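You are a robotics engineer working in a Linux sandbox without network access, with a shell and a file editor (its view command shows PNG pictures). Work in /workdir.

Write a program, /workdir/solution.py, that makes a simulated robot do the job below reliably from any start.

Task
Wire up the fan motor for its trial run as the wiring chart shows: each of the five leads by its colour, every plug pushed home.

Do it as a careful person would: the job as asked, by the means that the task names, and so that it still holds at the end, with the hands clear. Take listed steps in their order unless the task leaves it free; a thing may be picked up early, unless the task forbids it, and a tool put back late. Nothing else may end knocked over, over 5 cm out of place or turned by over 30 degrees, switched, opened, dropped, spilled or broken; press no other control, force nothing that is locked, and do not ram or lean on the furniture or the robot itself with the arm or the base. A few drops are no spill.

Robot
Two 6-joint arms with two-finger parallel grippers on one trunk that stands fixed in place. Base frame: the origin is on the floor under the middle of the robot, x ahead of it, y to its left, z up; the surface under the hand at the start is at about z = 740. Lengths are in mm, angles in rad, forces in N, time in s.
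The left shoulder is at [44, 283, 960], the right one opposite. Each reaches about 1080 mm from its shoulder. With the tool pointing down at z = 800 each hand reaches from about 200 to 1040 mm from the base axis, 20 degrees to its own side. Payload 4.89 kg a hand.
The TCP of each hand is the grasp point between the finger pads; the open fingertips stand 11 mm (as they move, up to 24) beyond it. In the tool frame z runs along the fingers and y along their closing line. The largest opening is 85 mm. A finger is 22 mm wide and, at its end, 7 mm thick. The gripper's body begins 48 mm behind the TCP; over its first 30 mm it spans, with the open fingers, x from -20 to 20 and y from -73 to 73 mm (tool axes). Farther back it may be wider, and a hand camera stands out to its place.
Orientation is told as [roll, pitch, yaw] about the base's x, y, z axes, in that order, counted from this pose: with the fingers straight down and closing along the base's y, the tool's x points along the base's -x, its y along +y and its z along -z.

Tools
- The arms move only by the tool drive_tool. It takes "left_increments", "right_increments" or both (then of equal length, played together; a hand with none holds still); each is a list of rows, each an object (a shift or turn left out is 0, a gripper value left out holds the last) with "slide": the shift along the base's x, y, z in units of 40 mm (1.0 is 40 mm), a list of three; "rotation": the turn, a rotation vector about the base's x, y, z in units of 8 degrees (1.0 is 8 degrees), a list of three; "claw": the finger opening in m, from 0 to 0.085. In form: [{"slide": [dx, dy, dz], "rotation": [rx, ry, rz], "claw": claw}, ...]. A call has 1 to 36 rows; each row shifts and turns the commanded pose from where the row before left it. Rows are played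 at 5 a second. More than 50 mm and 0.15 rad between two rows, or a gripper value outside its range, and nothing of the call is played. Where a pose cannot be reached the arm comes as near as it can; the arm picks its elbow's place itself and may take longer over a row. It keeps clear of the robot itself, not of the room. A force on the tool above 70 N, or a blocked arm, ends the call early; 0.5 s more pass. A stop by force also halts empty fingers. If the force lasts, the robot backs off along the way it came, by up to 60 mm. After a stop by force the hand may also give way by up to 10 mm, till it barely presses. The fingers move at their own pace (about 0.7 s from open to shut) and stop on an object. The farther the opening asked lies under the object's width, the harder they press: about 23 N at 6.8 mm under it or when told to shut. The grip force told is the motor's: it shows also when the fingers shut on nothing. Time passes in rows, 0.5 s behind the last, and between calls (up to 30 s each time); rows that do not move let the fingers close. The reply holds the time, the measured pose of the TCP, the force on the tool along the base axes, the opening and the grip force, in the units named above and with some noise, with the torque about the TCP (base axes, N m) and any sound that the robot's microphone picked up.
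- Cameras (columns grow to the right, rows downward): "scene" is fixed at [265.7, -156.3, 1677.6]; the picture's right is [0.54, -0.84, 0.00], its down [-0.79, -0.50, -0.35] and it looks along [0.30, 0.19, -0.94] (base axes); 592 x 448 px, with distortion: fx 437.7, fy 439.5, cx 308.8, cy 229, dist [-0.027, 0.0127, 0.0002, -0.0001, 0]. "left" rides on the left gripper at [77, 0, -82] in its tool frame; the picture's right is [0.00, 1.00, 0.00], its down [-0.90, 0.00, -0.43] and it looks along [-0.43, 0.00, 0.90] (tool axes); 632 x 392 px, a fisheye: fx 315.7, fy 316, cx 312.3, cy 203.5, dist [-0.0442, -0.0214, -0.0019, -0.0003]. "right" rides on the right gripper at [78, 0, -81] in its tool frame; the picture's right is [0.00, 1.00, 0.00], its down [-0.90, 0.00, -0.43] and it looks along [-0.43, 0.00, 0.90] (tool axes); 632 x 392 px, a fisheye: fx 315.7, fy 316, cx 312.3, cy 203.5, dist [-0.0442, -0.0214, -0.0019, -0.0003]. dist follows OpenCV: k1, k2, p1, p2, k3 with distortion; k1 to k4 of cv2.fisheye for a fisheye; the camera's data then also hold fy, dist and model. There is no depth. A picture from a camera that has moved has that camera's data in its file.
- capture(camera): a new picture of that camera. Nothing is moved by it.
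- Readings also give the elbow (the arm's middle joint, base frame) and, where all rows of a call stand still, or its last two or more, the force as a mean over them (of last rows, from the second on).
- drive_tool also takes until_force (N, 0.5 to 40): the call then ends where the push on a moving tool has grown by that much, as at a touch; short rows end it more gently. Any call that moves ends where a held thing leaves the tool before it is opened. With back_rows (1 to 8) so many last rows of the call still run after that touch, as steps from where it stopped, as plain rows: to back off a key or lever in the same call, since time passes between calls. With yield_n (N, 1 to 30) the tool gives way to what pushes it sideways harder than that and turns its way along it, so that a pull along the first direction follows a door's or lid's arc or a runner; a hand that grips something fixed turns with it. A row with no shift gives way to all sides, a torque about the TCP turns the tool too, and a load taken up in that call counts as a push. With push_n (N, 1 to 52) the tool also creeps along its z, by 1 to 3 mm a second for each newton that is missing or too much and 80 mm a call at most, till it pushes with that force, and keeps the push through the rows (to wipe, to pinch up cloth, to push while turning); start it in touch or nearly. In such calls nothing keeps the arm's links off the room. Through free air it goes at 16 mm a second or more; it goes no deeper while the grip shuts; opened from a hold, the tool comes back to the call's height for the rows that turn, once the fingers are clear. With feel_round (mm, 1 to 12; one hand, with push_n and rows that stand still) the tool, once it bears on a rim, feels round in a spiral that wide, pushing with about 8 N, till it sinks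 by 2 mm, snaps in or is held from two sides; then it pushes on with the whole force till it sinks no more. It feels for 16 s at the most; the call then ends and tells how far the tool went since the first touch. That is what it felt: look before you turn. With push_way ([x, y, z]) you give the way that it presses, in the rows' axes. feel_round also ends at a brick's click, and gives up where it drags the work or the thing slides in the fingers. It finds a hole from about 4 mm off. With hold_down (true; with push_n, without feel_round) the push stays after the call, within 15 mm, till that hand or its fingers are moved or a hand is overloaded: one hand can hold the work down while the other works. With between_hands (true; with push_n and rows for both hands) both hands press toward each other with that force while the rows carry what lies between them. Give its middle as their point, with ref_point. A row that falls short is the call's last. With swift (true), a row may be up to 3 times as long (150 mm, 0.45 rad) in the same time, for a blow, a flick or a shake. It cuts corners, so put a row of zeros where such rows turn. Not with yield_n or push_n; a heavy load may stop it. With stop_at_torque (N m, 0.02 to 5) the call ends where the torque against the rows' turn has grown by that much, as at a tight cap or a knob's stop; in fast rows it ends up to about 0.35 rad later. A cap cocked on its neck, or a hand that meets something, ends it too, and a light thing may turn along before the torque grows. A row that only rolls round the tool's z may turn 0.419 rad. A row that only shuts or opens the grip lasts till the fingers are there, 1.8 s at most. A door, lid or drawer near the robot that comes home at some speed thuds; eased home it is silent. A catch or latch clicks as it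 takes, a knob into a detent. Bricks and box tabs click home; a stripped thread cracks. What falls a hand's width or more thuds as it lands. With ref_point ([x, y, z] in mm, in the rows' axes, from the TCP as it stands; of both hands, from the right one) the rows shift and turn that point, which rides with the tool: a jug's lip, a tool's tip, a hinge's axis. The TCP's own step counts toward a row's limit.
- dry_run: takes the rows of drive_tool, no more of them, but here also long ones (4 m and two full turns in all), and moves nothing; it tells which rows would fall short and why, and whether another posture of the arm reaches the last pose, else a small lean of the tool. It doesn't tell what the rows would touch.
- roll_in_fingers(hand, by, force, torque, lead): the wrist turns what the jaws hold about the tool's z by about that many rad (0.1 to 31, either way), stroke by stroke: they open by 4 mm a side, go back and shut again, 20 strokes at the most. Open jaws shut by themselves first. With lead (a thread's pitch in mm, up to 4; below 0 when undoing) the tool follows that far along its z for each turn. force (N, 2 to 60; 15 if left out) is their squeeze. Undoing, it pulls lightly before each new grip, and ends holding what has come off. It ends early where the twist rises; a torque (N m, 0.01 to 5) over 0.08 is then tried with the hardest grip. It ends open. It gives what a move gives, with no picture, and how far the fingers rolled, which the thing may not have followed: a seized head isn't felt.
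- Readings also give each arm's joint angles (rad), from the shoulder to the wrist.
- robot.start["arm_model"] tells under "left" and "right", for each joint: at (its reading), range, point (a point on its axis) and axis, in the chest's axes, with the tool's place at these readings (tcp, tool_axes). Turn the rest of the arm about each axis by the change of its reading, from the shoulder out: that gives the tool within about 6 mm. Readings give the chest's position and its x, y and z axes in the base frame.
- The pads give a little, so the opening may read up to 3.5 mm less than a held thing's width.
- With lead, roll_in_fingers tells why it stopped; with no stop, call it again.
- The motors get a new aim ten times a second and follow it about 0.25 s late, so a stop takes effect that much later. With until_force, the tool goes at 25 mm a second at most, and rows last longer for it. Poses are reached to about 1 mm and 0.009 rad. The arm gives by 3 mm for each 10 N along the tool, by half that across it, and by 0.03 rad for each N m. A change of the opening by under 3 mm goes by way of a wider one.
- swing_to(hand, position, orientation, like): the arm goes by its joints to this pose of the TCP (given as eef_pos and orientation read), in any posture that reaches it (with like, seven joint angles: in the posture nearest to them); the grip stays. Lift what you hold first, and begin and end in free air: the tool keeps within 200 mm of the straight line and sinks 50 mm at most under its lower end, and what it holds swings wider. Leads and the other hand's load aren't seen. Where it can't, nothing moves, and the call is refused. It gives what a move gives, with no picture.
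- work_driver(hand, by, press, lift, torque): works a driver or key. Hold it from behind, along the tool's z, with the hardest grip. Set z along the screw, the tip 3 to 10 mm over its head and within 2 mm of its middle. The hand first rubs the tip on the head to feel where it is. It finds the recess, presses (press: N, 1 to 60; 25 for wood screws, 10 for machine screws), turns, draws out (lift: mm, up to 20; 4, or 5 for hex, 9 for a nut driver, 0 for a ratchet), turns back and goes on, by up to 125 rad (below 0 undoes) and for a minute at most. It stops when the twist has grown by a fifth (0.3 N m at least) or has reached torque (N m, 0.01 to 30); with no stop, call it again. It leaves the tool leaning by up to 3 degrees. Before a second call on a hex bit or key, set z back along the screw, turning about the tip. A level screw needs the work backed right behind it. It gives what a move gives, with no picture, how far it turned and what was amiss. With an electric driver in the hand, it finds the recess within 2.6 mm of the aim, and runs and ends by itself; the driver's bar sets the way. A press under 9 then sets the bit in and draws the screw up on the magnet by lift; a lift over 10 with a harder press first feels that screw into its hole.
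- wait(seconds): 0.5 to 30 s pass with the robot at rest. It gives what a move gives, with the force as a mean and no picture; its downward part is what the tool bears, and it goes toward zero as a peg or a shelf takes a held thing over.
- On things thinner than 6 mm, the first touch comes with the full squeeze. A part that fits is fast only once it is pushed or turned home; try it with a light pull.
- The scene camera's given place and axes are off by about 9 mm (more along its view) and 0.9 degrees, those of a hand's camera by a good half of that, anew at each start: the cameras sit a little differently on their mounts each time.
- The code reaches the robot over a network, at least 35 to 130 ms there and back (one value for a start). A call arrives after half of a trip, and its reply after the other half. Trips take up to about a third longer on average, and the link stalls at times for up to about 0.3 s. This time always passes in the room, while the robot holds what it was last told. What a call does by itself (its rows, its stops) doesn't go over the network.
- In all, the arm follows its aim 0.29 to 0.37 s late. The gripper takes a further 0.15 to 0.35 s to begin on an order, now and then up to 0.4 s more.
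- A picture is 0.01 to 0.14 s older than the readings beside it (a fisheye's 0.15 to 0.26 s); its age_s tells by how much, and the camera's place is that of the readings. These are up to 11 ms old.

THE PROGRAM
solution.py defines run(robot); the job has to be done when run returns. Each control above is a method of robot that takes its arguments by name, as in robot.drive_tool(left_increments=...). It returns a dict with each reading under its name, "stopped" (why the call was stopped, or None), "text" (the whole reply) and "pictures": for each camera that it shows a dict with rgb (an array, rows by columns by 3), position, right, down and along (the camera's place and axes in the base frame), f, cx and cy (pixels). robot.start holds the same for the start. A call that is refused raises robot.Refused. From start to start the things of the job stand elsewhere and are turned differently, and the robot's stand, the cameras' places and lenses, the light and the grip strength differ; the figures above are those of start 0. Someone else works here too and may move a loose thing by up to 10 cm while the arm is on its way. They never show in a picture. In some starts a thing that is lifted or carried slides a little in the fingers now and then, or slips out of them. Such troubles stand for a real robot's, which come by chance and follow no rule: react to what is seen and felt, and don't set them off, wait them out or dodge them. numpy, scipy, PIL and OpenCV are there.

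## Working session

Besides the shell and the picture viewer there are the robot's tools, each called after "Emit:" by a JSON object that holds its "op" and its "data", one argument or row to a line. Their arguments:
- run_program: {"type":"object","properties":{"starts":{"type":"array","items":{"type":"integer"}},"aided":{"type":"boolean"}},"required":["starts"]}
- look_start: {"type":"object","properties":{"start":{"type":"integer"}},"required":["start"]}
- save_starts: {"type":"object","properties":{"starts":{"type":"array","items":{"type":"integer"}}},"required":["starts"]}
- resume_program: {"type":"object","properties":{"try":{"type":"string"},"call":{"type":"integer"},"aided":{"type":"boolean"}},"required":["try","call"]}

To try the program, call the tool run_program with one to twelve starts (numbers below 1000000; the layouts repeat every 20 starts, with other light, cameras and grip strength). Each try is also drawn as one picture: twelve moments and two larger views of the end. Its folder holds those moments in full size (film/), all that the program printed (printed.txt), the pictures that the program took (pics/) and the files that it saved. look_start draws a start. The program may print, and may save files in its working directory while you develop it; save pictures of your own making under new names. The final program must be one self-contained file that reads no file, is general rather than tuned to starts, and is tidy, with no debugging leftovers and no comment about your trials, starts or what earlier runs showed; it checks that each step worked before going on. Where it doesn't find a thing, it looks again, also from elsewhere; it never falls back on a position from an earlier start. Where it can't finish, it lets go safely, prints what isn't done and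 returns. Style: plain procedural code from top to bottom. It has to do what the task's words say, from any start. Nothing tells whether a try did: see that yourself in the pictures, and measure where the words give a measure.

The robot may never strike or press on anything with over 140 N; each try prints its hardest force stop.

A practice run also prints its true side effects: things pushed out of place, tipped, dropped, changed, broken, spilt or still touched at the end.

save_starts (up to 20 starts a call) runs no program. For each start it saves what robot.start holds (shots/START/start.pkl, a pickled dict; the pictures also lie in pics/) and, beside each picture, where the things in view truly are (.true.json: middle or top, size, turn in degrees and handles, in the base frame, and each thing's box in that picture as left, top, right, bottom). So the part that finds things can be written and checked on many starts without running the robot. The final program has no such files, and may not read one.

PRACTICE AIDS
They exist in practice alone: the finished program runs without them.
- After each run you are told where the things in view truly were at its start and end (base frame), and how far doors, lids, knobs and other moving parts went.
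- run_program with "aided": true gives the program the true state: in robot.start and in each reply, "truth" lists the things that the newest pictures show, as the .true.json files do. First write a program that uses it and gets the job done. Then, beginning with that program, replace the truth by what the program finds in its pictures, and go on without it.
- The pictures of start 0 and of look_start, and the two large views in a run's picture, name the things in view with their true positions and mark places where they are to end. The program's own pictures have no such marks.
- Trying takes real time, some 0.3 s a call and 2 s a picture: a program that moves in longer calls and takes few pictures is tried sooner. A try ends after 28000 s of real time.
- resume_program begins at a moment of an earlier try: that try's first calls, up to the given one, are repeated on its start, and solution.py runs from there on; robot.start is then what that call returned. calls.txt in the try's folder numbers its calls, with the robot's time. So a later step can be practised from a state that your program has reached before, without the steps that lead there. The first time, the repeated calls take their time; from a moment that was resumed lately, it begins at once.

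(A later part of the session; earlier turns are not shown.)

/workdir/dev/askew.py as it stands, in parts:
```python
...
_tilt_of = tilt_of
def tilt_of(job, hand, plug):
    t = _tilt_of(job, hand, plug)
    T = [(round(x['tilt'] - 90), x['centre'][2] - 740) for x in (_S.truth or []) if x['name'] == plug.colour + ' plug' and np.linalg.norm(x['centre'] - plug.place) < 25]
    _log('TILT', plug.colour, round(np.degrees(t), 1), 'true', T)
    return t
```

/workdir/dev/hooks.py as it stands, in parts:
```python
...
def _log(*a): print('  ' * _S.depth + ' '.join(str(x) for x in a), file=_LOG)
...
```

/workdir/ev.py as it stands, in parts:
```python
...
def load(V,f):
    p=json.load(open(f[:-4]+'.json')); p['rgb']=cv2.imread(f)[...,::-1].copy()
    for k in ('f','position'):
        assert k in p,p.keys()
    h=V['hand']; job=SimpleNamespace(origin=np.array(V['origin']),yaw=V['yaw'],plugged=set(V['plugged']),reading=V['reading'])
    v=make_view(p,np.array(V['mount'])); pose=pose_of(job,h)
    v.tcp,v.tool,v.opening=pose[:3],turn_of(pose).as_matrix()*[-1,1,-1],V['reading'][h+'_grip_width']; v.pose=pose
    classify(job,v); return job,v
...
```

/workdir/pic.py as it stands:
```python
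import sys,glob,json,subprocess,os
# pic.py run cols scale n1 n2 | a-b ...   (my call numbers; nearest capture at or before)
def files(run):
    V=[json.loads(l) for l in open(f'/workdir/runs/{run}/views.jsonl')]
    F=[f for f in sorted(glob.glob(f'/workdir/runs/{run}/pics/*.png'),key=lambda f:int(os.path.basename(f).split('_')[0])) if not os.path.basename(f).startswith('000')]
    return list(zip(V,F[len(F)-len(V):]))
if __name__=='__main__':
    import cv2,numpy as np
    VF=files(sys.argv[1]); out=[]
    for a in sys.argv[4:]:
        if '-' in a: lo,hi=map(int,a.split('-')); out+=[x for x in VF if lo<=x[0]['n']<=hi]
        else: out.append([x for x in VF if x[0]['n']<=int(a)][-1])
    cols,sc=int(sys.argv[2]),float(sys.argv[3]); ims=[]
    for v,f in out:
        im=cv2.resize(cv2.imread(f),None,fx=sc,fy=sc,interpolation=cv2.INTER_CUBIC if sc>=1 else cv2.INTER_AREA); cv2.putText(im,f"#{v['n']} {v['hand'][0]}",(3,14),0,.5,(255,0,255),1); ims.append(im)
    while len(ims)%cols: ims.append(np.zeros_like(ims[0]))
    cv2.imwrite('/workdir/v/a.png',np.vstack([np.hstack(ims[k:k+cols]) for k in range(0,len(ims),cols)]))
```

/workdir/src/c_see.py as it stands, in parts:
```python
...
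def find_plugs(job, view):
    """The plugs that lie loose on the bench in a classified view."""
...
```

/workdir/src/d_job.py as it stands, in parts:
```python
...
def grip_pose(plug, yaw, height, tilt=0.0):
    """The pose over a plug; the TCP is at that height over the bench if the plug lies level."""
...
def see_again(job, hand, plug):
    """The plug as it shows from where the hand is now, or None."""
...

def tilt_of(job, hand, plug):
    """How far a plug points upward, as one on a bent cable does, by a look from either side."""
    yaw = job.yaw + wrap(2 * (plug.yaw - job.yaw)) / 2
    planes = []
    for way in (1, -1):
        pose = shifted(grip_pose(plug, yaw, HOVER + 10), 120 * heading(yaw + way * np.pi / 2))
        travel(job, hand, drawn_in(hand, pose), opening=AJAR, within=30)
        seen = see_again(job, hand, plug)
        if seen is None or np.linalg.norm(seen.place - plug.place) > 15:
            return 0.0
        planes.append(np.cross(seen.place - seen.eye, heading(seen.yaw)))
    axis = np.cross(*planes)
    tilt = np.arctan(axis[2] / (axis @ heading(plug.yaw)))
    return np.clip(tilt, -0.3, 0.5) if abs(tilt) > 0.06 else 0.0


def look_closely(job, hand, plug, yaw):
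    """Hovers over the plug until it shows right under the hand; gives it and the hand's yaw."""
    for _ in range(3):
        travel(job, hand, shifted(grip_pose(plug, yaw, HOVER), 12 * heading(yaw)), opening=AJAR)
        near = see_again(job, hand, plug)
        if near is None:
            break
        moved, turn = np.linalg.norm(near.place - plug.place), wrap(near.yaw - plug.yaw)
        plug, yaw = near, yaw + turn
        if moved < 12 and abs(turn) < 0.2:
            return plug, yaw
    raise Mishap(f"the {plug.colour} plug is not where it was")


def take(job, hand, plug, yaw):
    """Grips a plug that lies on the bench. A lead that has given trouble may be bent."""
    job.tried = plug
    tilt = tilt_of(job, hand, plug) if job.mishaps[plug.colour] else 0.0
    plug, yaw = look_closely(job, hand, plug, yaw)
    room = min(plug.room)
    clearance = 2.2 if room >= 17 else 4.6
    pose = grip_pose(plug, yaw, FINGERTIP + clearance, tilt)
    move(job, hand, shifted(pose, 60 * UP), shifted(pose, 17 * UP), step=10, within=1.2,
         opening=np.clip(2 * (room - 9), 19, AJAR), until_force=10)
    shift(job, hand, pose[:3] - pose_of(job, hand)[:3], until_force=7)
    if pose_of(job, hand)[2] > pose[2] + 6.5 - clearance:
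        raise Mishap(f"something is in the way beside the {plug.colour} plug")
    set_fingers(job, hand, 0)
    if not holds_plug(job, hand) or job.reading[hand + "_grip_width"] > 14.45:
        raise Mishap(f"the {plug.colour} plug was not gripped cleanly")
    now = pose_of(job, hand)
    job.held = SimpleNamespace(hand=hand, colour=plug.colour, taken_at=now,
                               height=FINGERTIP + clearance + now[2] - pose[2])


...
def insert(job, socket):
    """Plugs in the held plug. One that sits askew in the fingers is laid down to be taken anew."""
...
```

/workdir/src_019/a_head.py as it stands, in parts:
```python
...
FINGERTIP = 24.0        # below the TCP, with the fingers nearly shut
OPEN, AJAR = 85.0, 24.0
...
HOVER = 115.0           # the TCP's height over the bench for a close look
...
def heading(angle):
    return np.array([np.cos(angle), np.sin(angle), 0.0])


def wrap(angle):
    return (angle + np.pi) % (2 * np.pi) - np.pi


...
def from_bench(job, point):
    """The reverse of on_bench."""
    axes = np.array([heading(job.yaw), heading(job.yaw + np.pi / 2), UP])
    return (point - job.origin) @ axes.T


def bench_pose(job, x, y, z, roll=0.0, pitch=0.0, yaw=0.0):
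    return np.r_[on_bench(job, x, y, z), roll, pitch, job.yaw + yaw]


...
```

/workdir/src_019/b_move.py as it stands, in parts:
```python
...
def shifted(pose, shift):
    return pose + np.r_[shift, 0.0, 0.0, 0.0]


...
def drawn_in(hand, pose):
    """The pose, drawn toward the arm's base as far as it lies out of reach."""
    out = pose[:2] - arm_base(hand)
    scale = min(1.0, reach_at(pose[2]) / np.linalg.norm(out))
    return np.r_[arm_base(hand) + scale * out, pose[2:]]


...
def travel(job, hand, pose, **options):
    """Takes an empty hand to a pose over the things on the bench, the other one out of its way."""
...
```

Emit:
{"op": "run_program", "data": {
  "starts": [60,61,62,63],
  "aided": true
}}

```text
start 60: the program ran to its end; ended at 971 s after 606 calls; force stops 0; side effects: none; picture: runs/020_start60/film.png
truly, at the start (base frame, mm): red lead middle [524.0, 96.0, 744.0]; red plug middle [632.0, 139.0, 746.0], turned -84.0 degrees; red plug middle [625.0, 84.0, 746.0], turned -76.0 degrees; yellow lead middle [512.0, -82.0, 743.0]; yellow plug middle [623.0, -82.0, 746.0], turned -105.0 degrees; yellow plug middle [609.0, -136.0, 746.0], turned -105.0 degrees; black lead middle [502.0, 244.0, 743.0]; black plug middle [603.0, 288.0, 746.0], turned -81.0 degrees; black plug middle [612.0, 233.0, 746.0], turned -81.0 degrees; blue lead middle [481.0, -227.0, 743.0]; blue plug middle [585.0, -189.0, 746.0], turned -84.0 degrees; blue plug middle [590.0, -244.0, 746.0], turned -84.0 degrees; white lead middle [564.0, 15.0, 744.0]; white plug middle [667.0, 50.0, 746.0], turned -86.0 degrees; white plug middle [675.0, -6.0, 746.0], turned -86.0 degrees; short fan blade middle [620.0, 431.0, 748.0], turned 0.0 degrees
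truly, at the end (base frame, mm): red lead middle [632.0, 188.0, 773.0]; red plug middle [709.0, 146.0, 782.0], turned -90.0 degrees; red plug middle [709.0, 270.0, 782.0], turned -90.0 degrees; yellow lead middle [618.0, 121.0, 773.0]; yellow plug middle [709.0, 22.0, 782.0], turned -91.0 degrees; yellow plug middle [709.0, 218.0, 782.0], turned -90.0 degrees; black lead middle [606.0, 33.0, 760.0]; black plug middle [709.0, 94.0, 782.0], turned -90.0 degrees; black plug middle [709.0, -30.0, 782.0], turned -90.0 degrees; blue lead middle [610.0, -155.0, 763.0]; blue plug middle [709.0, -82.0, 782.0], turned -90.0 degrees; blue plug middle [709.0, -206.0, 782.0], turned -90.0 degrees; white lead middle [606.0, -197.0, 763.0]; white plug middle [709.0, -258.0, 782.0], turned 90.0 degrees; white plug middle [709.0, -134.0, 782.0], turned 90.0 degrees; blue bearing middle [505.0, -550.0, 745.0], turned -90.0 degrees
Trouble: the blue plug did not go into capacitor A.
Trouble: the red plug did not go into supply LIVE.
Trouble: the yellow plug did not go into motor LIVE.
All five leads are plugged home as the chart shows.
sim 971.1 real 1089 calls 606

start 61: the program ran to its end; ended at 1344 s after 800 calls; force stops 0; side effects: none; picture: runs/020_start61/film.png
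truly, at the start (base frame, mm): red lead middle [561.0, 168.0, 743.0]; red plug middle [670.0, 187.0, 746.0], turned -95.0 degrees; red plug middle [665.0, 131.0, 746.0], turned -95.0 degrees; yellow lead middle [603.0, -91.0, 747.0]; yellow plug middle [701.0, -41.0, 746.0], turned -74.0 degrees; yellow plug middle [716.0, -95.0, 746.0], turned -74.0 degrees; black lead middle [600.0, 292.0, 743.0]; black plug middle [705.0, 329.0, 746.0], turned -85.0 degrees; black plug middle [710.0, 274.0, 746.0], turned -85.0 degrees; blue lead middle [535.0, -112.0, 743.0]; blue plug middle [642.0, -142.0, 746.0], turned -120.0 degrees; blue plug middle [614.0, -190.0, 746.0], turned -120.0 degrees; white lead middle [604.0, -21.0, 743.0]; white plug middle [683.0, 57.0, 746.0], turned -60.0 degrees; white plug middle [711.0, 8.0, 746.0], turned -60.0 degrees; wound stator middle [600.0, -395.0, 811.0], turned -90.0 degrees
truly, at the end (base frame, mm): red lead middle [661.0, 276.0, 765.0]; red plug middle [759.0, 320.0, 782.0], turned -90.0 degrees; red plug middle [759.0, 196.0, 782.0], turned -92.0 degrees; yellow lead middle [660.0, 177.0, 773.0]; yellow plug middle [759.0, 268.0, 782.0], turned -90.0 degrees; yellow plug middle [759.0, 72.0, 782.0], turned -90.0 degrees; black lead middle [659.0, 77.0, 762.0]; black plug middle [759.0, 144.0, 782.0], turned -90.0 degrees; black plug middle [759.0, 20.0, 782.0], turned -89.0 degrees; blue lead middle [658.0, -104.0, 770.0]; blue plug middle [759.0, -32.0, 782.0], turned -90.0 degrees; blue plug middle [759.0, -156.0, 782.0], turned -90.0 degrees; white lead middle [659.0, -161.0, 768.0]; white plug middle [759.0, -84.0, 782.0], turned -89.0 degrees; white plug middle [759.0, -208.0, 782.0], turned -90.0 degrees; red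 bearing middle [560.0, -565.0, 745.0], turned -90.0 degrees
Trouble: the black plug did not go into motor NEUT.
Trouble: the black plug did not go into motor NEUT.
Trouble: the black plug did not go into motor NEUT.
Trouble: the black plug did not go into motor NEUT.
Trouble: the red plug did not go into supply LIVE.
Trouble: the blue plug did not go into motor RUN.
Trouble: the white plug did not go into motor START.
All five leads are plugged home as the chart shows.
sim 1343.9 real 1457 calls 800

start 62: the program ran to its end; ended at 1030 s after 645 calls; force stops 0; side effects: none; picture: runs/020_start62/film.png
truly, at the start (base frame, mm): red lead middle [557.0, 156.0, 743.0]; red plug middle [668.0, 157.0, 746.0], turned -105.0 degrees; red plug middle [654.0, 102.0, 746.0], turned -105.0 degrees; yellow lead middle [541.0, -116.0, 743.0]; yellow plug middle [638.0, -61.0, 746.0], turned -76.0 degrees; yellow plug middle [652.0, -116.0, 746.0], turned -76.0 degrees; black lead middle [563.0, 275.0, 743.0]; black plug middle [668.0, 312.0, 746.0], turned -86.0 degrees; black plug middle [672.0, 256.0, 746.0], turned -86.0 degrees; blue lead middle [471.0, -272.0, 743.0]; blue plug middle [562.0, -208.0, 746.0], turned -70.0 degrees; blue plug middle [581.0, -261.0, 746.0], turned -70.0 degrees; white lead middle [537.0, 18.0, 743.0]; white plug middle [647.0, 33.0, 746.0], turned -97.0 degrees; white plug middle [640.0, -23.0, 746.0], turned -97.0 degrees; wound stator middle [550.0, -445.0, 811.0], turned -90.0 degrees
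truly, at the end (base frame, mm): red lead middle [611.0, 223.0, 761.0]; red plug middle [709.0, 270.0, 782.0], turned -90.0 degrees; red plug middle [709.0, 146.0, 782.0], turned -90.0 degrees; yellow lead middle [615.0, 133.0, 776.0]; yellow plug middle [709.0, 218.0, 782.0], turned -90.0 degrees; yellow plug middle [709.0, 22.0, 782.0], turned -91.0 degrees; black lead middle [606.0, 34.0, 760.0]; black plug middle [709.0, 94.0, 782.0], turned -90.0 degrees; black plug middle [709.0, -30.0, 782.0], turned -90.0 degrees; blue lead middle [643.0, -125.0, 760.0]; blue plug middle [709.0, -206.0, 782.0], turned -91.0 degrees; blue plug middle [709.0, -82.0, 782.0], turned -90.0 degrees; white lead middle [606.0, -196.0, 760.0]; white plug middle [709.0, -134.0, 782.0], turned -90.0 degrees; white plug middle [709.0, -258.0, 782.0], turned -90.0 degrees; blue bearing middle [505.0, -550.0, 745.0], turned -90.0 degrees
Trouble: the blue plug did not go into capacitor A.
Trouble: the red plug did not go into regulator IN.
Trouble: the yellow plug did not go into motor LIVE.
All five leads are plugged home as the chart shows.
sim 1030.0 real 1131 calls 645

start 63: the program ran to its end; ended at 1134 s after 697 calls; force stops 0; side effects: none; picture: runs/020_start63/film.png
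truly, at the start (base frame, mm): red lead middle [531.0, 143.0, 745.0]; red plug middle [638.0, 172.0, 747.0], turned -87.0 degrees; red plug middle [638.0, 116.0, 746.0], turned -90.0 degrees; yellow lead middle [526.0, -99.0, 743.0]; yellow plug middle [631.0, -64.0, 746.0], turned -86.0 degrees; yellow plug middle [635.0, -120.0, 746.0], turned -86.0 degrees; black lead middle [530.0, 194.0, 743.0]; black plug middle [600.0, 279.0, 746.0], turned -55.0 degrees; black plug middle [633.0, 234.0, 746.0], turned -54.0 degrees; blue lead middle [555.0, -311.0, 743.0]; blue plug middle [657.0, -267.0, 746.0], turned -81.0 degrees; blue plug middle [666.0, -322.0, 746.0], turned -81.0 degrees; white lead middle [537.0, 1.0, 743.0]; white plug middle [636.0, 52.0, 746.0], turned -77.0 degrees; white plug middle [648.0, -3.0, 746.0], turned -77.0 degrees; short fan blade middle [620.0, 431.0, 748.0], turned 0.0 degrees
truly, at the end (base frame, mm): red lead middle [645.0, 187.0, 775.0]; red plug middle [709.0, 146.0, 782.0], turned -90.0 degrees; red plug middle [708.0, 270.0, 782.0], turned -90.0 degrees; yellow lead middle [624.0, 120.0, 764.0]; yellow plug middle [709.0, 218.0, 782.0], turned -90.0 degrees; yellow plug middle [709.0, 22.0, 782.0], turned 90.0 degrees; black lead middle [609.0, 44.0, 771.0]; black plug middle [709.0, 94.0, 782.0], turned -90.0 degrees; black plug middle [709.0, -30.0, 782.0], turned -90.0 degrees; blue lead middle [646.0, -101.0, 771.0]; blue plug middle [709.0, -206.0, 782.0], turned -90.0 degrees; blue plug middle [709.0, -82.0, 782.0], turned 90.0 degrees; white lead middle [606.0, -197.0, 760.0]; white plug middle [709.0, -134.0, 782.0], turned -90.0 degrees; white plug middle [709.0, -258.0, 782.0], turned -90.0 degrees; blue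 bearing middle [505.0, -550.0, 745.0], turned -90.0 degrees
Trouble: the blue plug did not go into motor RUN.
Trouble: the black plug did not go into motor NEUT.
Trouble: the red plug did not go into supply LIVE.
Trouble: the red plug was not gripped cleanly.
Trouble: the yellow plug did not go into regulator OUT.
All five leads are plugged home as the chart shows.
sim 1133.5 real 1223 calls 697
```

```bash
cd /workdir; python3 ins.py 020_start60 020_start61 020_start62 020_start63; for k in 60 61 62 63; do echo == $k; grep -E "TILT|ASKEW|MISHAP|lay_anew" runs/020_start$k/log.txt | sed 's/  */ /g' | tr '\n' ';'; echo; done
```

```text
== 020_start60 origin err [-0.4  0.5 -0.4]
  H8 g28.9 dz-27.1 t124 e(-0.4,+9.3) | H8 g30.2 dz-21.7 t88 e(+0.2,-3.3) BLOCK | S6 g26.0 dz-19.1 t90 e(+0.0,-0.4) | H9 g26.4 dz-19.0 t90 e(+0.7,+0.7)
  S7 g26.2 dz-19.3 t90 e(+0.5,+0.0) | H3 g25.8 dz-19.3 t90 e(+0.6,-0.7) | S5 g25.0 dz-18.2 t90 e(+0.7,+0.3) | H0 g26.5 dz-18.3 t89 e(-0.4,+0.4)
  S2 g28.5 dz-25.1 t116 e(+0.7,+6.4) | S2 g26.3 dz-19.3 t90 e(-0.1,+0.0) | H1 g26.6 dz-18.4 t86 e(+0.0,-0.9) BLOCK | S4 g28.7 dz-27.9 t126 e(-1.0,+8.1)
  S4 g26.3 dz-19.0 t90 e(+0.1,-0.1)
== 020_start61 origin err [ 0.1  0.4 -0.4]
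  H3 g26.9 dz-19.6 t90 e(+0.3,+0.8) | S5 g28.4 dz-27.7 t126 e(+1.0,+8.1) | S5 g26.2 dz-14.3 t107 e(+0.3,+13.0) BLOCK | S5 g27.0 dz-14.3 t107 e(-0.1,+14.2) BLOCK
  S5 g27.2 dz-15.1 t107 e(+0.3,+12.3) BLOCK | H3 g59.6 dz-16.8 t90 e(-0.2,+0.6) | S5 g30.0 dz-20.1 t91 e(+0.2,+0.3) | H0 g24.9 dz-17.0 t89 e(+0.2,-0.0)
  S2 g29.6 dz-28.4 t126 e(-0.3,+9.4) | S2 g30.2 dz-19.5 t94 e(+0.6,+3.3) BLOCK | H1 g25.6 dz-19.0 t90 e(-0.3,+0.1) | S4 g25.9 dz-19.1 t90 e(-0.3,-0.2)
  H8 g26.3 dz-19.4 t90 e(+0.5,+0.1) | S6 g28.7 dz-25.6 t118 e(+0.2,+6.6) | S6 g30.4 dz-21.9 t87 e(+0.4,-1.6) BLOCK | H9 g26.9 dz-19.3 t89 e(+0.2,-0.0)
  S7 g28.7 dz-26.6 t118 e(-0.1,+6.1) | S7 g29.2 dz-19.8 t90 e(+0.4,+0.0)
== 020_start62 origin err [-0.3  0.5 -0.6]
  H8 g29.4 dz-28.0 t124 e(-0.1,+7.7) | H8 g30.9 dz-21.6 t88 e(+1.7,-3.4) BLOCK | S6 g26.8 dz-19.4 t90 e(-0.1,-0.1) | H9 g26.0 dz-19.1 t90 e(+0.5,-0.2)
  S7 g26.8 dz-19.3 t90 e(+0.3,+0.3) | H3 g25.7 dz-18.4 t90 e(+0.5,-0.1) | S5 g26.5 dz-19.7 t90 e(+0.8,-0.2) | H0 g28.4 dz-25.8 t122 e(+0.0,+9.0)
  H0 g30.9 dz-21.9 t87 e(+0.3,-4.1) BLOCK | S2 g26.0 dz-18.5 t90 e(+0.0,+0.2) | H1 g27.7 dz-19.7 t88 e(+0.0,-0.3) | S4 g27.2 dz-27.2 t129 e(+1.8,+8.1)
  S4 g29.5 dz-21.0 t87 e(+1.5,-4.2) BLOCK
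== 020_start63 origin err [ 0.2 -0.3 -0.6]
  H8 g26.8 dz-19.2 t91 e(+0.9,+0.7) | S6 g28.8 dz-25.8 t116 e(-1.5,+6.8) | S6 g29.5 dz-19.7 t89 e(+0.4,-0.1) | H9 g25.6 dz-18.1 t91 e(+0.3,+0.1)
  S7 g25.0 dz-17.8 t90 e(+0.0,-0.0) | H3 g26.7 dz-19.8 t92 e(-0.2,+0.0) | S5 g29.1 dz-26.5 t120 e(-0.2,+7.9) | S5 g30.5 dz-21.1 t87 e(-0.8,-2.5) BLOCK
  H0 g26.2 dz-18.5 t90 e(+0.4,+0.4) | S2 g28.2 dz-27.7 t129 e(-0.3,+11.3) | S2 g29.1 dz-18.8 t88 e(+0.5,-1.1) BLOCK | H1 g28.4 dz-25.9 t123 e(-0.3,+7.9)
  H1 g29.3 dz-19.0 t94 e(-0.2,+0.9) | S4 g25.4 dz-17.9 t90 e(+0.7,+0.3)
== 60
 ASKEW 0.5886669212690309; !! MISHAP the blue plug did not go into capacitor A #110; TILT blue 22.4 true [(19, 12.0)]; TILT blue 0.0 true [(0, 7.0)]; ASKEW 0.45210235489983197; !! MISHAP the red plug did not go into supply LIVE #411; TILT red 0.0 true [(0, 7.0)]; ASKEW 0.6356477992627448; !! MISHAP the yellow plug did not go into motor LIVE #531; TILT yellow 0.0 true [(0, 7.0)];
== 61
 ASKEW 0.614733120941234; !! MISHAP the black plug did not go into motor NEUT #148; TILT black 0.0 true [(17, 12.0)]; !! MISHAP the black plug did not go into motor NEUT #181; TILT black 0.0 true [(17, 12.0)]; !! MISHAP the black plug did not go into motor NEUT #217; TILT black 0.0 true [(17, 12.0)]; !! MISHAP the black plug did not go into motor NEUT #254; > lay_anew black 3 #268 t=502.0; TILT black 18.3 true [(19, 13.0)]; ASKEW 0.6220383394140739; !! MISHAP the red plug did not go into supply LIVE #411; TILT red 14.1 true [(17, 12.0)]; ASKEW 0.4929065056643285; !! MISHAP the blue plug did not go into motor RUN #597; TILT blue 18.7 true [(16, 11.0)]; ASKEW 0.4880077789743262; !! MISHAP the white plug did not go into motor START #718; TILT white 16.5 true [(16, 11.0)];
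== 62
 ASKEW 0.5917645661205189; !! MISHAP the blue plug did not go into capacitor A #111; TILT blue 21.3 true [(19, 13.0)]; TILT blue 0.0 true [(0, 7.0)]; ASKEW 0.603165744011281; !! MISHAP the red plug did not go into regulator IN #400; TILT red 22.4 true [(20, 13.0)]; TILT red 0.0 true [(0, 6.0)]; ASKEW 0.6794206613230751; !! MISHAP the yellow plug did not go into motor LIVE #567; TILT yellow 18.3 true [(16, 11.0)];
== 63
 ASKEW 0.49589179112330256; !! MISHAP the blue plug did not go into motor RUN #146; TILT blue -10.8 true [(-12, 9.0)]; ASKEW 0.5364610001002722; !! MISHAP the black plug did not go into motor NEUT #340; TILT black 20.5 true [(17, 12.0)]; ASKEW 0.6750614929431767; !! MISHAP the red plug did not go into supply LIVE #467; TILT red 0.0 true []; !! MISHAP the red plug was not gripped cleanly #488; TILT red 21.9 true [(21, 13.0)]; ASKEW 0.6140073317356526; !! MISHAP the yellow plug did not go into regulator OUT #577; TILT yellow 16.2 true [(18, 12.0)]; TILT yellow 0.0 true [(0, 7.0)];
```

```bash
cd /workdir && ./lg 020_start61 149 170 220 | grep -v "^ \. " ; ./lg 020_start63 468 505 220 | grep -v "^ \. "; python3 - <<'E'
import json
for r,a,b in (('020_start61',149,170),('020_start63',468,505)):
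    print([ (v['n']) for v in map(json.loads,open(f'/workdir/runs/{r}/views.jsonl')) if a<=v['n']<=b])
E
```

```text
> scan #150 t=274.3
 > look_down left -125 140 345 #150 t=274.3
 = find_plugs [<yellow [ -74.3 -100.4] 19d s0.79 r30/30>]
 > look_down left -125 -125 345 #153 t=277.4
 = find_plugs [<yellow [ -73.1 -100.4] 18d s0.81 r30/30> <yellow [ -59.3 -154. ] 14d s0.68 r30/30> <black [-96. -41.7] -7d s0.86 r30/30> <blue [-160.3 -244. ] -31d s0.95 r30/30> <blue [-132.1 -196.2] -30d s0.87 r7/30>]
= choose_step [black False]
> wire black #156 t=281.9
 > look_down left -100 -41.69 290 #156 t=281.9
 = find_plugs [<yellow [-73.4 -99.6] 20d s0.93 r30/30> <yellow [ -58.4 -151.7] 17d s0.90 r30/30> <black [-96.8 -43. ] -15d s0.80 r30/30> <blue [-160.4 -243.7] -30d s0.84 r30/30> <blue [-131.7 -196.2] -30d s0.84 r6/30>]
 = choose_plug <black [-96.8 -43. ] -15d s0.80 r30/30>
 > take left <black [-96.8 -43. ] -15d s0.80 r30/30> -0.26 #159 t=285.9
 = find_plugs []
 TILT black 0.0 true [(17, 12.0)]
 = find_plugs [<black [-94.3 -43.8] -13d s0.71 r30/30>]
 > swing_round 3 [710.2 20.3 844.6 0. 0. 0. ] #169 t=301.5
 > insert 5 #170 t=305.1
> scan #469 t=783.5
 > look_down left -125 140 345 #469 t=783.5
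 = find_plugs [<red [-138.6 160.7] 127d s0.81 r30/30> <red [-88.8 149.1] 20d s0.71 r30/18>]
 > look_down left -125 -125 345 #472 t=786.1
 = find_plugs [<blue [-86.8 -46.1] 138d s0.69 r30/30>]
= choose_step [red False]
> wire red #475 t=790.6
 > look_down left -113.66 154.87 290 #475 t=790.6
 = find_plugs [<red [-88.3 148.7] 18d s0.73 r30/16> <red [-138.4 160.7] 127d s0.71 r30/30>]
 = choose_plug <red [-138.4 160.7] 127d s0.71 r30/30>
 > move_plug <red [-138.4 160.7] 127d s0.71 r30/30> -4.06 [400. 139.3 764.4 0. 0. -2.2] #478 t=795.2
 > take left <red [-138.4 160.7] 127d s0.71 r30/30> -0.92 #478 t=795.2
 = find_plugs []
 TILT red 0.0 true []
 = find_plugs [<red [-137.9 160.3] 128d s0.74 r30/30>]
 !! MISHAP the red plug was not gripped cleanly #488
> let_go #488 t=812.1
> scan #490 t=815.9
 > look_down left -125 140 345 #490 t=815.9
 = find_plugs [<red [-141.6 160. ] 130d s0.80 r30/30> <red [-90.8 153.2] 27d s0.72 r30/22>]
 > look_down left -125 -125 345 #493 t=819.2
 = find_plugs [<blue [-87.2 -45.6] 139d s0.73 r30/30>]
= choose_step [red False]
> wire red #496 t=823.6
 > look_down left -116.20 156.60 290 #496 t=823.6
 = find_plugs [<red [-140.4 159.1] 130d s0.78 r30/30> <red [-89.8 153.1] 26d s0.73 r30/21>]
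 = choose_plug <red [-89.8 153.1] 26d s0.73 r30/21>
 > take left <red [-89.8 153.1] 26d s0.73 r30/21> 0.46 #499 t=828.4
 = find_plugs [<red [-139.9 159.4] 129d s0.76 r30/30> <red [-86.2 151.2] 16d s0.72 r30/12>]
 = find_plugs [<red [-89.5 157.5] 40d s0.85 r30/27> <blue [-91.8 -48.7] 120d s0.60 r30/11>]
 TILT red 21.9 true [(21, 13.0)]
[153, 156, 159, 162, 165]
[472, 475, 478, 481, 484, 493, 496, 499, 502, 505]
```

```bash
cd /workdir && python3 ev.py show 020_start61:162 020_start61:165 020_start63:481 020_start63:505 >/dev/null
```

```text
(no output)
```

View /workdir/v/a.png

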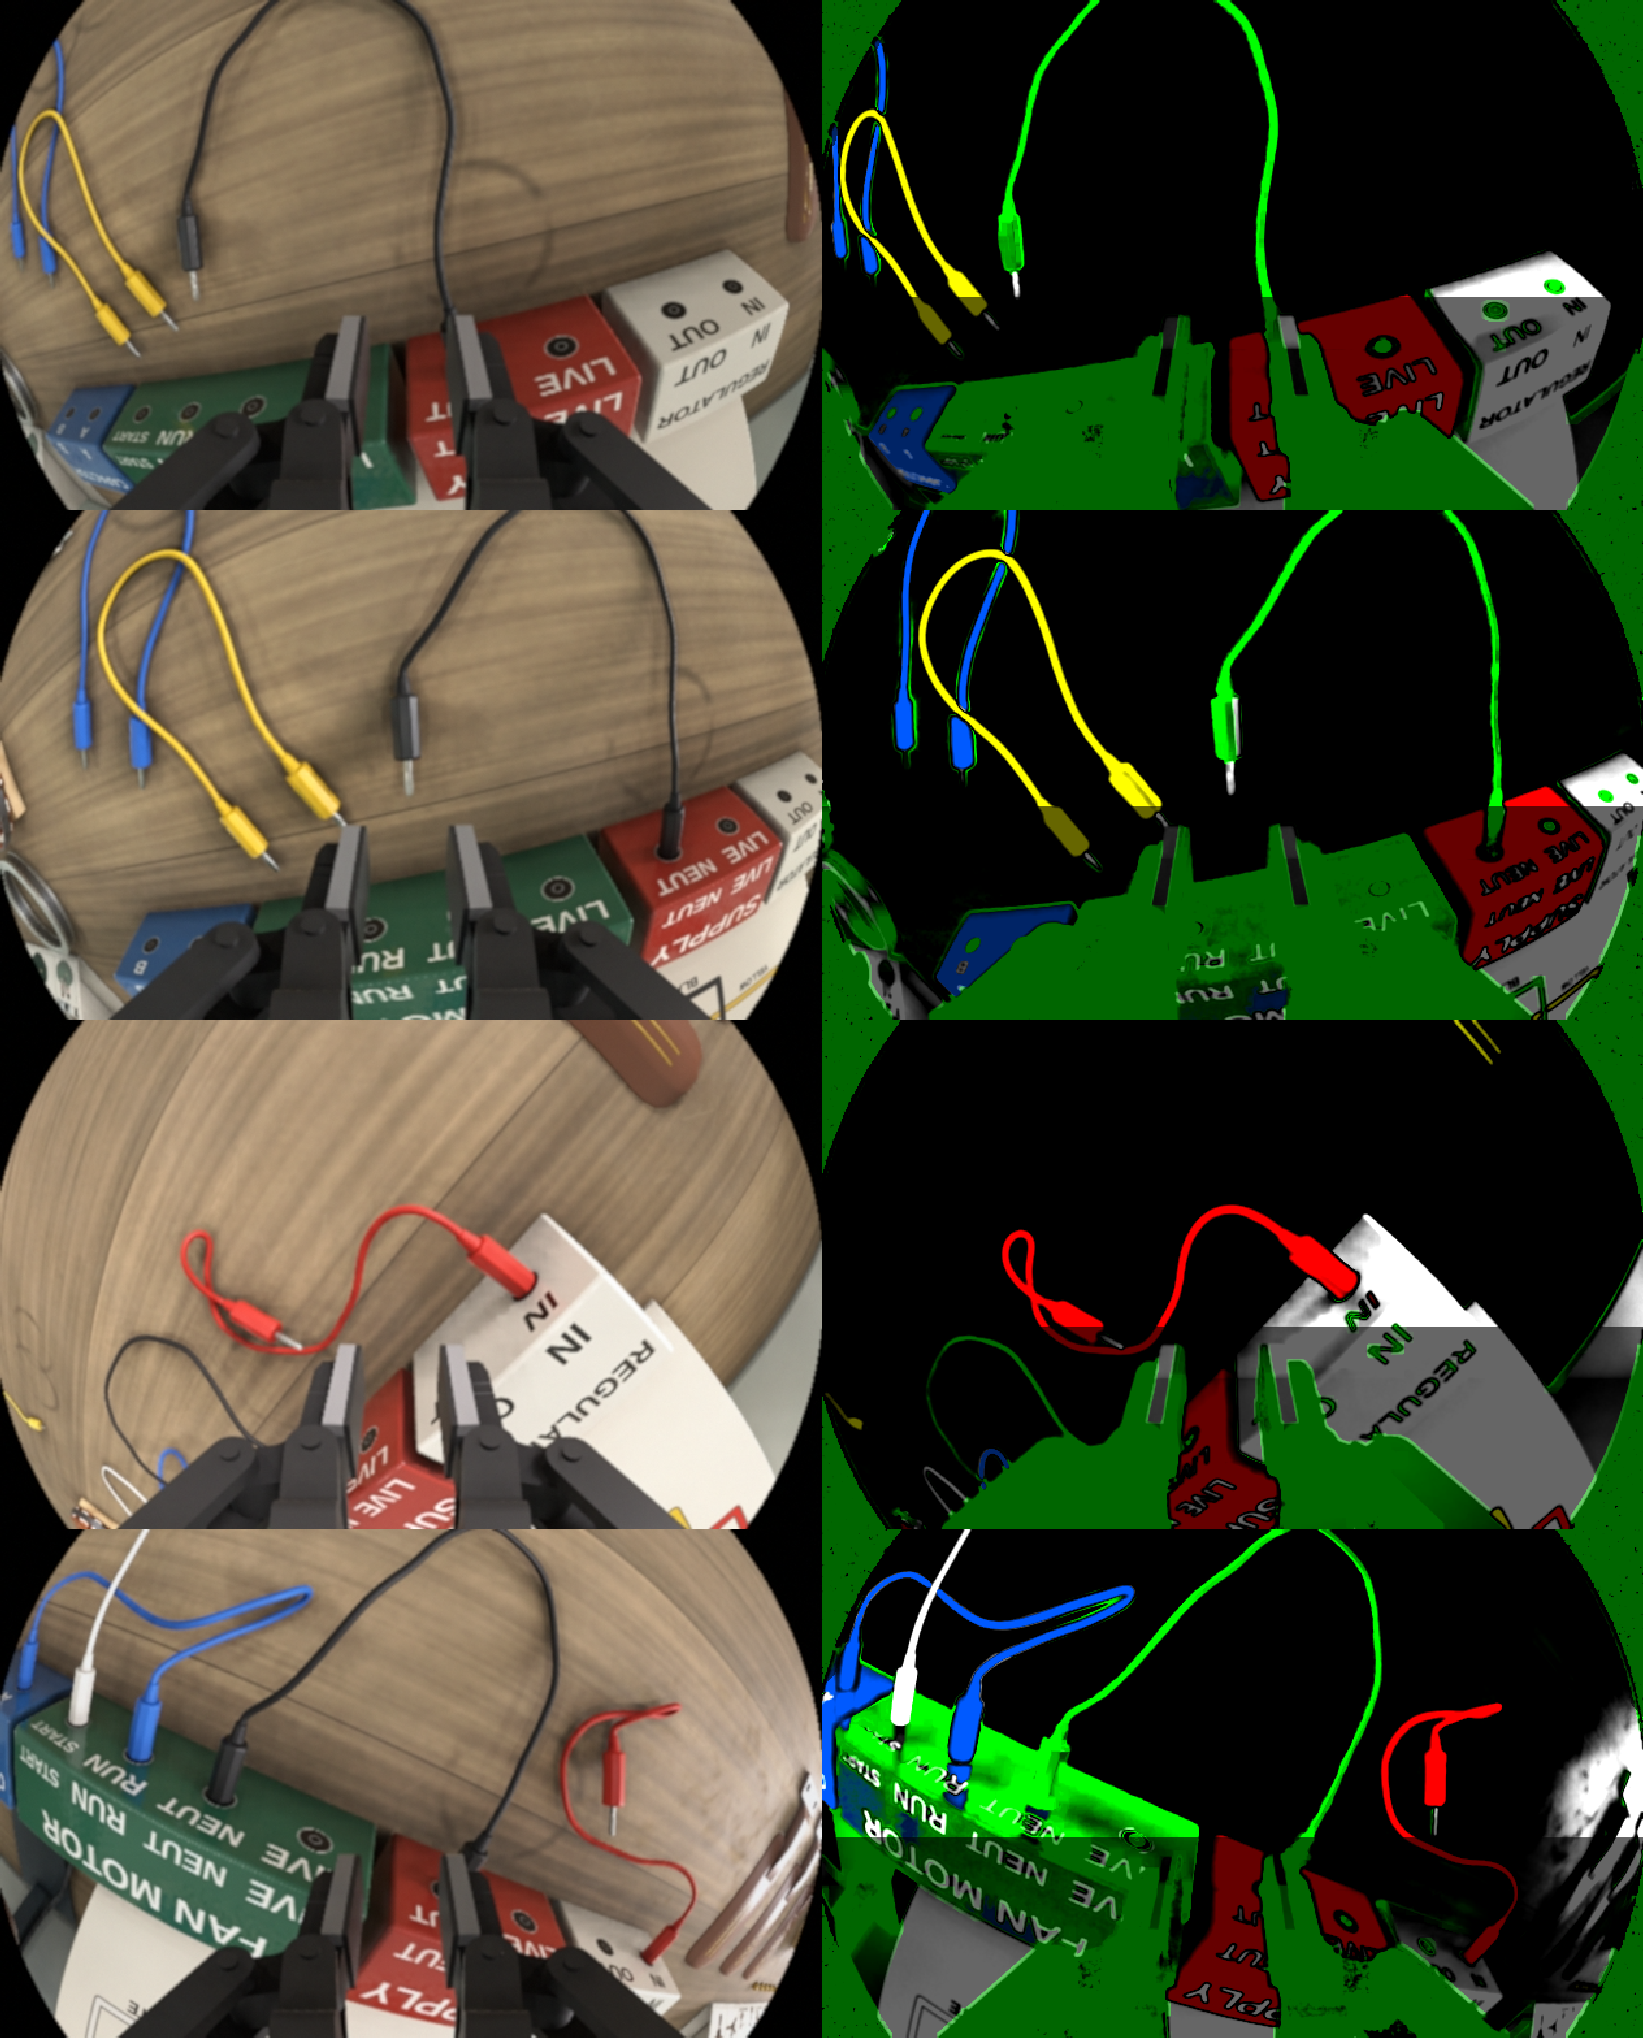

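```bash
cd /workdir && python3 - <<'E'
p='src/d_job.py'; s=open(p).read()
a=s.index('def tilt_of'); b=s.index('def look_closely')
new='''def look_aslant(job, hand, plug, side):
    """The plug as it shows from its one side or the other, or None."""
    yaw = job.yaw + wrap(2 * (plug.yaw - job.yaw)) / 2
    pose = shifted(grip_pose(plug, yaw, HOVER + 10), 120 * heading(yaw + side * np.pi / 2))
    travel(job, hand, drawn_in(hand, pose), opening=AJAR, within=30)
    return see_again(job, hand, plug)


def tilt_of(plug, side_looks):
    """How far a plug points upward, as one on a bent cable does. Each look gives a plane in
    which its axis lies."""
    planes = [np.cross(seen.place - seen.eye, heading(seen.yaw)) for seen in [plug, *side_looks]
              if seen and np.linalg.norm(seen.place - plug.place) < 15]
    axis = np.linalg.svd(planes)[2][-1]
    if len(planes) < 2 or abs(axis[2]) < 0.06:
        return 0.0
    return np.clip(np.arctan(axis[2] / (axis @ heading(plug.yaw))), -0.3, 0.5)


'''
s=s[:a]+new+s[b:]
s=s.replace('''    tilt = tilt_of(job, hand, plug) if job.mishaps[plug.colour] else 0.0
''','''    side_looks = [look_aslant(job, hand, plug, side) for side in (1, -1)
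                  if job.mishaps[plug.colour]]
''')
s=s.replace("pose = grip_pose(plug, yaw, FINGERTIP + clearance, tilt)","pose = grip_pose(plug, yaw, FINGERTIP + clearance, tilt_of(plug, side_looks))")
open(p,'w').write(s)
s=open('dev/askew.py').read()
s=s.replace('''def tilt_of(job, hand, plug):
    t = _tilt_of(job, hand, plug)
''','''def tilt_of(plug, looks):
    t = _tilt_of(plug, looks)
    if not looks: return t
''').replace("_log('TILT', plug.colour,","_log('TILT', plug.colour, sum(x is not None for x in looks),")
open('dev/askew.py','w').write(s)
E
cat > /tmp/tt.py <<'E'
import sys; sys.path.insert(0,'/workdir')
exec(open('/workdir/ev.py').read().split("if __name__")[0])
import re
for run in sys.argv[1:]:
    L=open(f'/workdir/runs/{run}/log.txt').read().split('\n'); VF=files(run)
    for i,l in enumerate(L):
        if 'TILT' in l:
            t=[x for x in L[:i] if '> take' in x][-1]; n=int(re.search(r'#(\d+)',t)[1]); col=l.split()[1]
            xy=np.array([float(x) for x in re.search(r'\[([^\]]*)\]',t)[1].split()])
            S=[]
            for V,f in [x for x in VF if x[0]['n']>n][:3]:
                if V['n']>n+11: break
                job,v=load(V,f); P=[p for p in find_plugs(job,v) if p.colour==col and np.linalg.norm(from_bench(job,p.place)[:2]-xy)<15]
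                S.append(P[0] if P else None)
            if len(S)==3 and S[2]: print(run,l.strip(),'| 3:',np.degrees([tilt_of(S[2],S[:2]),tilt_of(S[2],S[:1]),tilt_of(S[2],S[1:2])]))
E
python3 /tmp/tt.py 020_start60 020_start61 020_start62 020_start63
```

```text
020_start60 TILT blue 22.4 true [(19, 12.0)] | 3: [22.3 22.7 22. ]
020_start60 TILT blue 0.0 true [(0, 7.0)] | 3: [0. 0. 0.]
020_start60 TILT red 0.0 true [(0, 7.0)] | 3: [0.  0.  3.5]
020_start60 TILT yellow 0.0 true [(0, 7.0)] | 3: [0. 0. 0.]
020_start61 TILT black 18.3 true [(19, 13.0)] | 3: [18.3 17.1 19.4]
020_start61 TILT red 14.1 true [(17, 12.0)] | 3: [14.1 17.  11.2]
020_start61 TILT blue 18.7 true [(16, 11.0)] | 3: [18.7 18.4 18.9]
020_start61 TILT white 16.5 true [(16, 11.0)] | 3: [16.5 15.6 17.3]
020_start62 TILT blue 21.3 true [(19, 13.0)] | 3: [21.3 19.6 23.2]
020_start62 TILT blue 0.0 true [(0, 7.0)] | 3: [0. 0. 0.]
020_start62 TILT red 22.4 true [(20, 13.0)] | 3: [22.3 21.8 22.9]
020_start62 TILT red 0.0 true [(0, 6.0)] | 3: [0. 0. 0.]
020_start62 TILT yellow 18.3 true [(16, 11.0)] | 3: [18.3 16.9 19.6]
020_start63 TILT blue -10.8 true [(-12, 9.0)] | 3: [-10.8  -8.3 -13.4]
020_start63 TILT black 20.5 true [(17, 12.0)] | 3: [20.5 20.4 20.7]
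020_start63 TILT red 21.9 true [(21, 13.0)] | 3: [21.9 20.7 23.1]
020_start63 TILT yellow 16.2 true [(18, 12.0)] | 3: [16.2 13.9 18.7]
```

```bash
cd /workdir && python3 - <<'E'
import json,glob,numpy as np,collections
T=collections.defaultdict(list)
for r in sorted(glob.glob('runs/0[12]*_start*')):
    try: V=[json.loads(l) for l in open(r+'/views.jsonl')]
    except: continue
    if not V: continue
    o=np.array(V[-1]['origin'])
    for v in V:
        for t in v['truth'] or []:
            if 'plug' in t['name'] or 'lead' in t['name']: continue
            T[t['name']].append(np.r_[np.array(t['centre'])-o,t.get('size',[0,0,0]),t.get('foot_top_z',[0,0])[1]-740])
for k,a in T.items():
    a=np.array(a); print(k,len(a),a.min(0).round(),a.max(0).round())
E
```

```text
wound stator 1142 [-171. -452.   70.  120.  120.  137.  140.] [-169. -450.   72.  120.  120.  137.  140.]
rotor ring 44 [ -20. -532.   14.  146.  146.   26.   26.] [ -20. -530.   14.  146.  146.   26.   26.]
short fan blade 596 [-101.  424.    7.  244.   80.   16.   16.] [-99. 639.   9. 244.  80.  16.  16.]
wiring chart 2427 [168.  65. 132. 420. 173. 265. 265.] [188. 148. 134. 420. 173. 265. 265.]
red bearing 74 [-211. -622.    5.   32.   32.   10.   10.] [-209. -620.    6.   32.   32.   10.   10.]
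blue bearing 229 [-216. -557.    4.   35.   35.   11.   11.] [-214. -555.    6.   35.   35.   11.   11.]
studded fan motor 8 [-136.  793.   84.  176.  175.  108.  138.] [-135.  795.   85.  176.  175.  108.  138.]
brass spacer 2 [-151. -561.    5.   22.   22.    8.    8.] [-150. -560.    5.   22.   22.    8.    8.]
```

View /workdir/runs/020_start61/film.png

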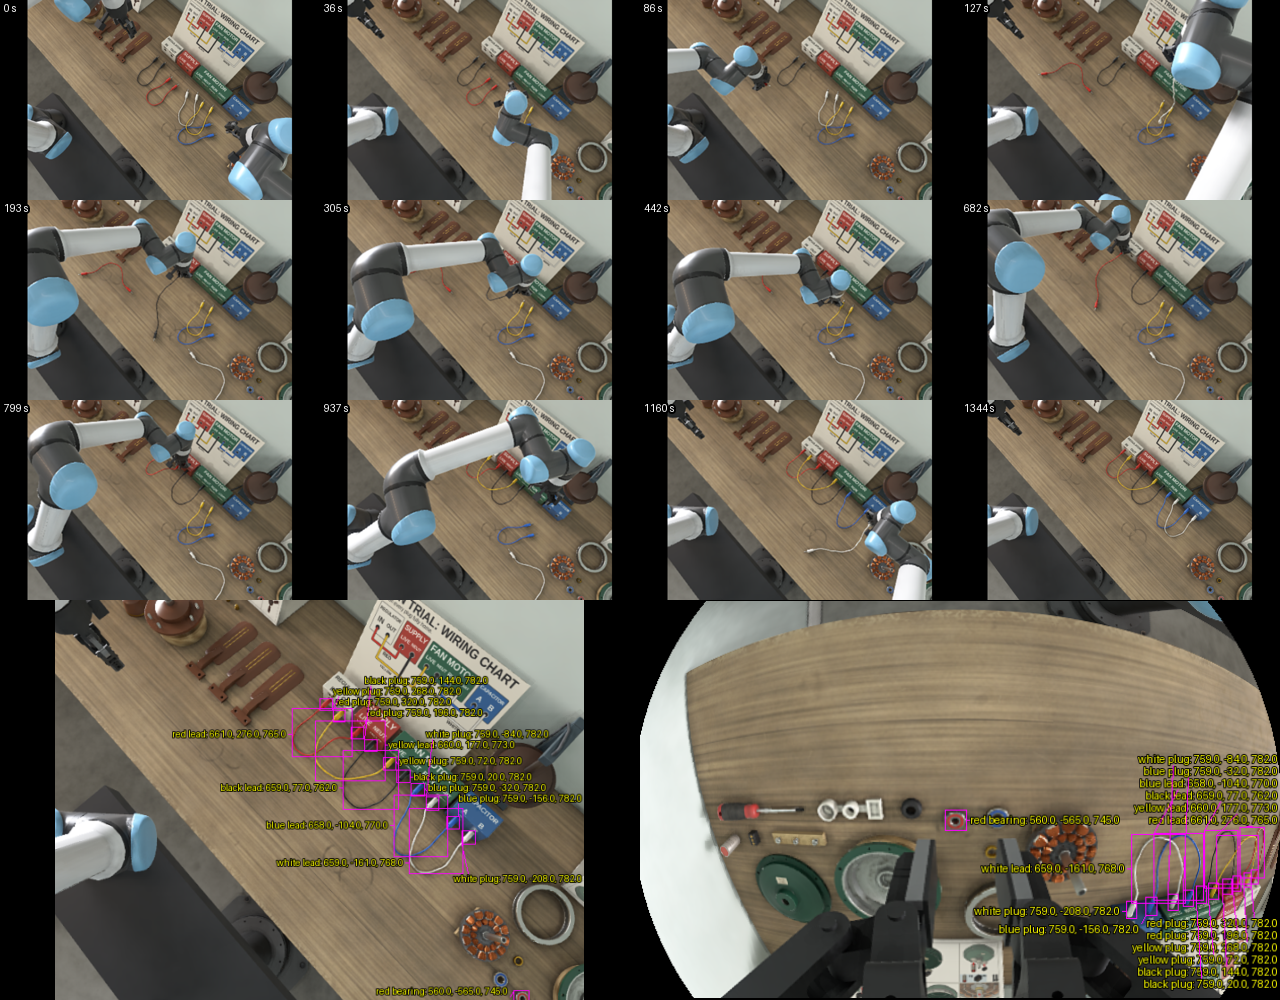

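```bash
cd /workdir && python3 - <<'E'
p='src/d_job.py'; s=open(p).read()
a=s.index('def look_aslant'); b=s.index('def tilt_of')
new='''def look_aslant(job, hand, plug, side):
    """The plug as it shows from its one side or the other, or None."""
    turn = wrap(2 * (plug.yaw - job.yaw)) / 2
    x, y, _ = from_bench(job, plug.place) + 120 * heading(turn + side * np.pi / 2)
    pose = bench_pose(job, min(x, -30), np.clip(y, -330, 330), HOVER + 10, yaw=turn)
    travel(job, hand, drawn_in(hand, pose), opening=AJAR, within=30)
    return see_again(job, hand, plug)


'''
s=s[:a]+new+s[b:]
open(p,'w').write(s)
E
sed -n '/^def grip_pose/,/^def put_down/p' src/d_job.py; python3 build.py dev dev/askew.py
```

```text
def grip_pose(plug, yaw, height, tilt=0.0):
    """The pose over a plug; the TCP is at that height over the bench if the plug lies level."""
    sight = plug.eye - plug.place
    middle = plug.place + GRIP_DEPTH * abs(np.sin(tilt)) * sight / sight[2]
    offset = Rotation.from_euler("yz", [-tilt, plug.yaw]).apply(
        [PLUG_BODY / 2 - GRIP_DEPTH, 0.0, height - PLUG_RADIUS])
    return np.r_[middle + offset, 0.0, -tilt * np.cos(yaw - plug.yaw), yaw]


def see_again(job, hand, plug):
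    """The plug as it shows from where the hand is now, or None."""
    view = look(job, hand)
    classify(job, view)
    near = min((other for other in find_plugs(job, view) if other.colour == plug.colour),
               key=lambda other: np.linalg.norm(other.place - plug.place), default=None)
    return near if near and abs(wrap(near.yaw - plug.yaw)) < 0.7 else None


def look_aslant(job, hand, plug, side):
    """The plug as it shows from its one side or the other, or None."""
    turn = wrap(2 * (plug.yaw - job.yaw)) / 2
    x, y, _ = from_bench(job, plug.place) + 120 * heading(turn + side * np.pi / 2)
    pose = bench_pose(job, min(x, -30), np.clip(y, -330, 330), HOVER + 10, yaw=turn)
    travel(job, hand, drawn_in(hand, pose), opening=AJAR, within=30)
    return see_again(job, hand, plug)


def tilt_of(plug, side_looks):
    """How far a plug points upward, as one on a bent cable does. Each look gives a plane in
    which its axis lies."""
    planes = [np.cross(seen.place - seen.eye, heading(seen.yaw)) for seen in [plug, *side_looks]
              if seen and np.linalg.norm(seen.place - plug.place) < 15]
    axis = np.linalg.svd(planes)[2][-1]
    if len(planes) < 2 or abs(axis[2]) < 0.06:
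        return 0.0
    return np.clip(np.arctan(axis[2] / (axis @ heading(plug.yaw))), -0.3, 0.5)


def look_closely(job, hand, plug, yaw):
    """Hovers over the plug until it shows right under the hand; gives it and the hand's yaw."""
    for _ in range(3):
        travel(job, hand, shifted(grip_pose(plug, yaw, HOVER), 12 * heading(yaw)), opening=AJAR)
        near = see_again(job, hand, plug)
        if near is None:
            break
        moved, turn = np.linalg.norm(near.place - plug.place), wrap(near.yaw - plug.yaw)
        plug, yaw = near, yaw + turn
        if moved < 12 and abs(turn) < 0.2:
            return plug, yaw
    raise Mishap(f"the {plug.colour} plug is not where it was")


def take(job, hand, plug, yaw):
    """Grips a plug that lies on the bench. A lead that has given trouble may be bent."""
    job.tried = plug
    side_looks = [look_aslant(job, hand, plug, side) for side in (1, -1)
                  if job.mishaps[plug.colour]]
    plug, yaw = look_closely(job, hand, plug, yaw)
    room = min(plug.room)
    clearance = 2.2 if room >= 17 else 4.6
    pose = grip_pose(plug, yaw, FINGERTIP + clearance, tilt_of(plug, side_looks))
    move(job, hand, shifted(pose, 60 * UP), shifted(pose, 17 * UP), step=10, within=1.2,
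         opening=np.clip(2 * (room - 9), 19, AJAR), until_force=10)
    shift(job, hand, pose[:3] - pose_of(job, hand)[:3], until_force=7)
    if pose_of(job, hand)[2] > pose[2] + 6.5 - clearance:
        raise Mishap(f"something is in the way beside the {plug.colour} plug")
    set_fingers(job, hand, 0)
    if not holds_plug(job, hand) or job.reading[hand + "_grip_width"] > 14.45:
        raise Mishap(f"the {plug.colour} plug was not gripped cleanly")
    now = pose_of(job, hand)
    job.held = SimpleNamespace(hand=hand, colour=plug.colour, taken_at=now,
                               height=FINGERTIP + clearance + now[2] - pose[2])


def put_down(job, held, pose):
1174 lines
```

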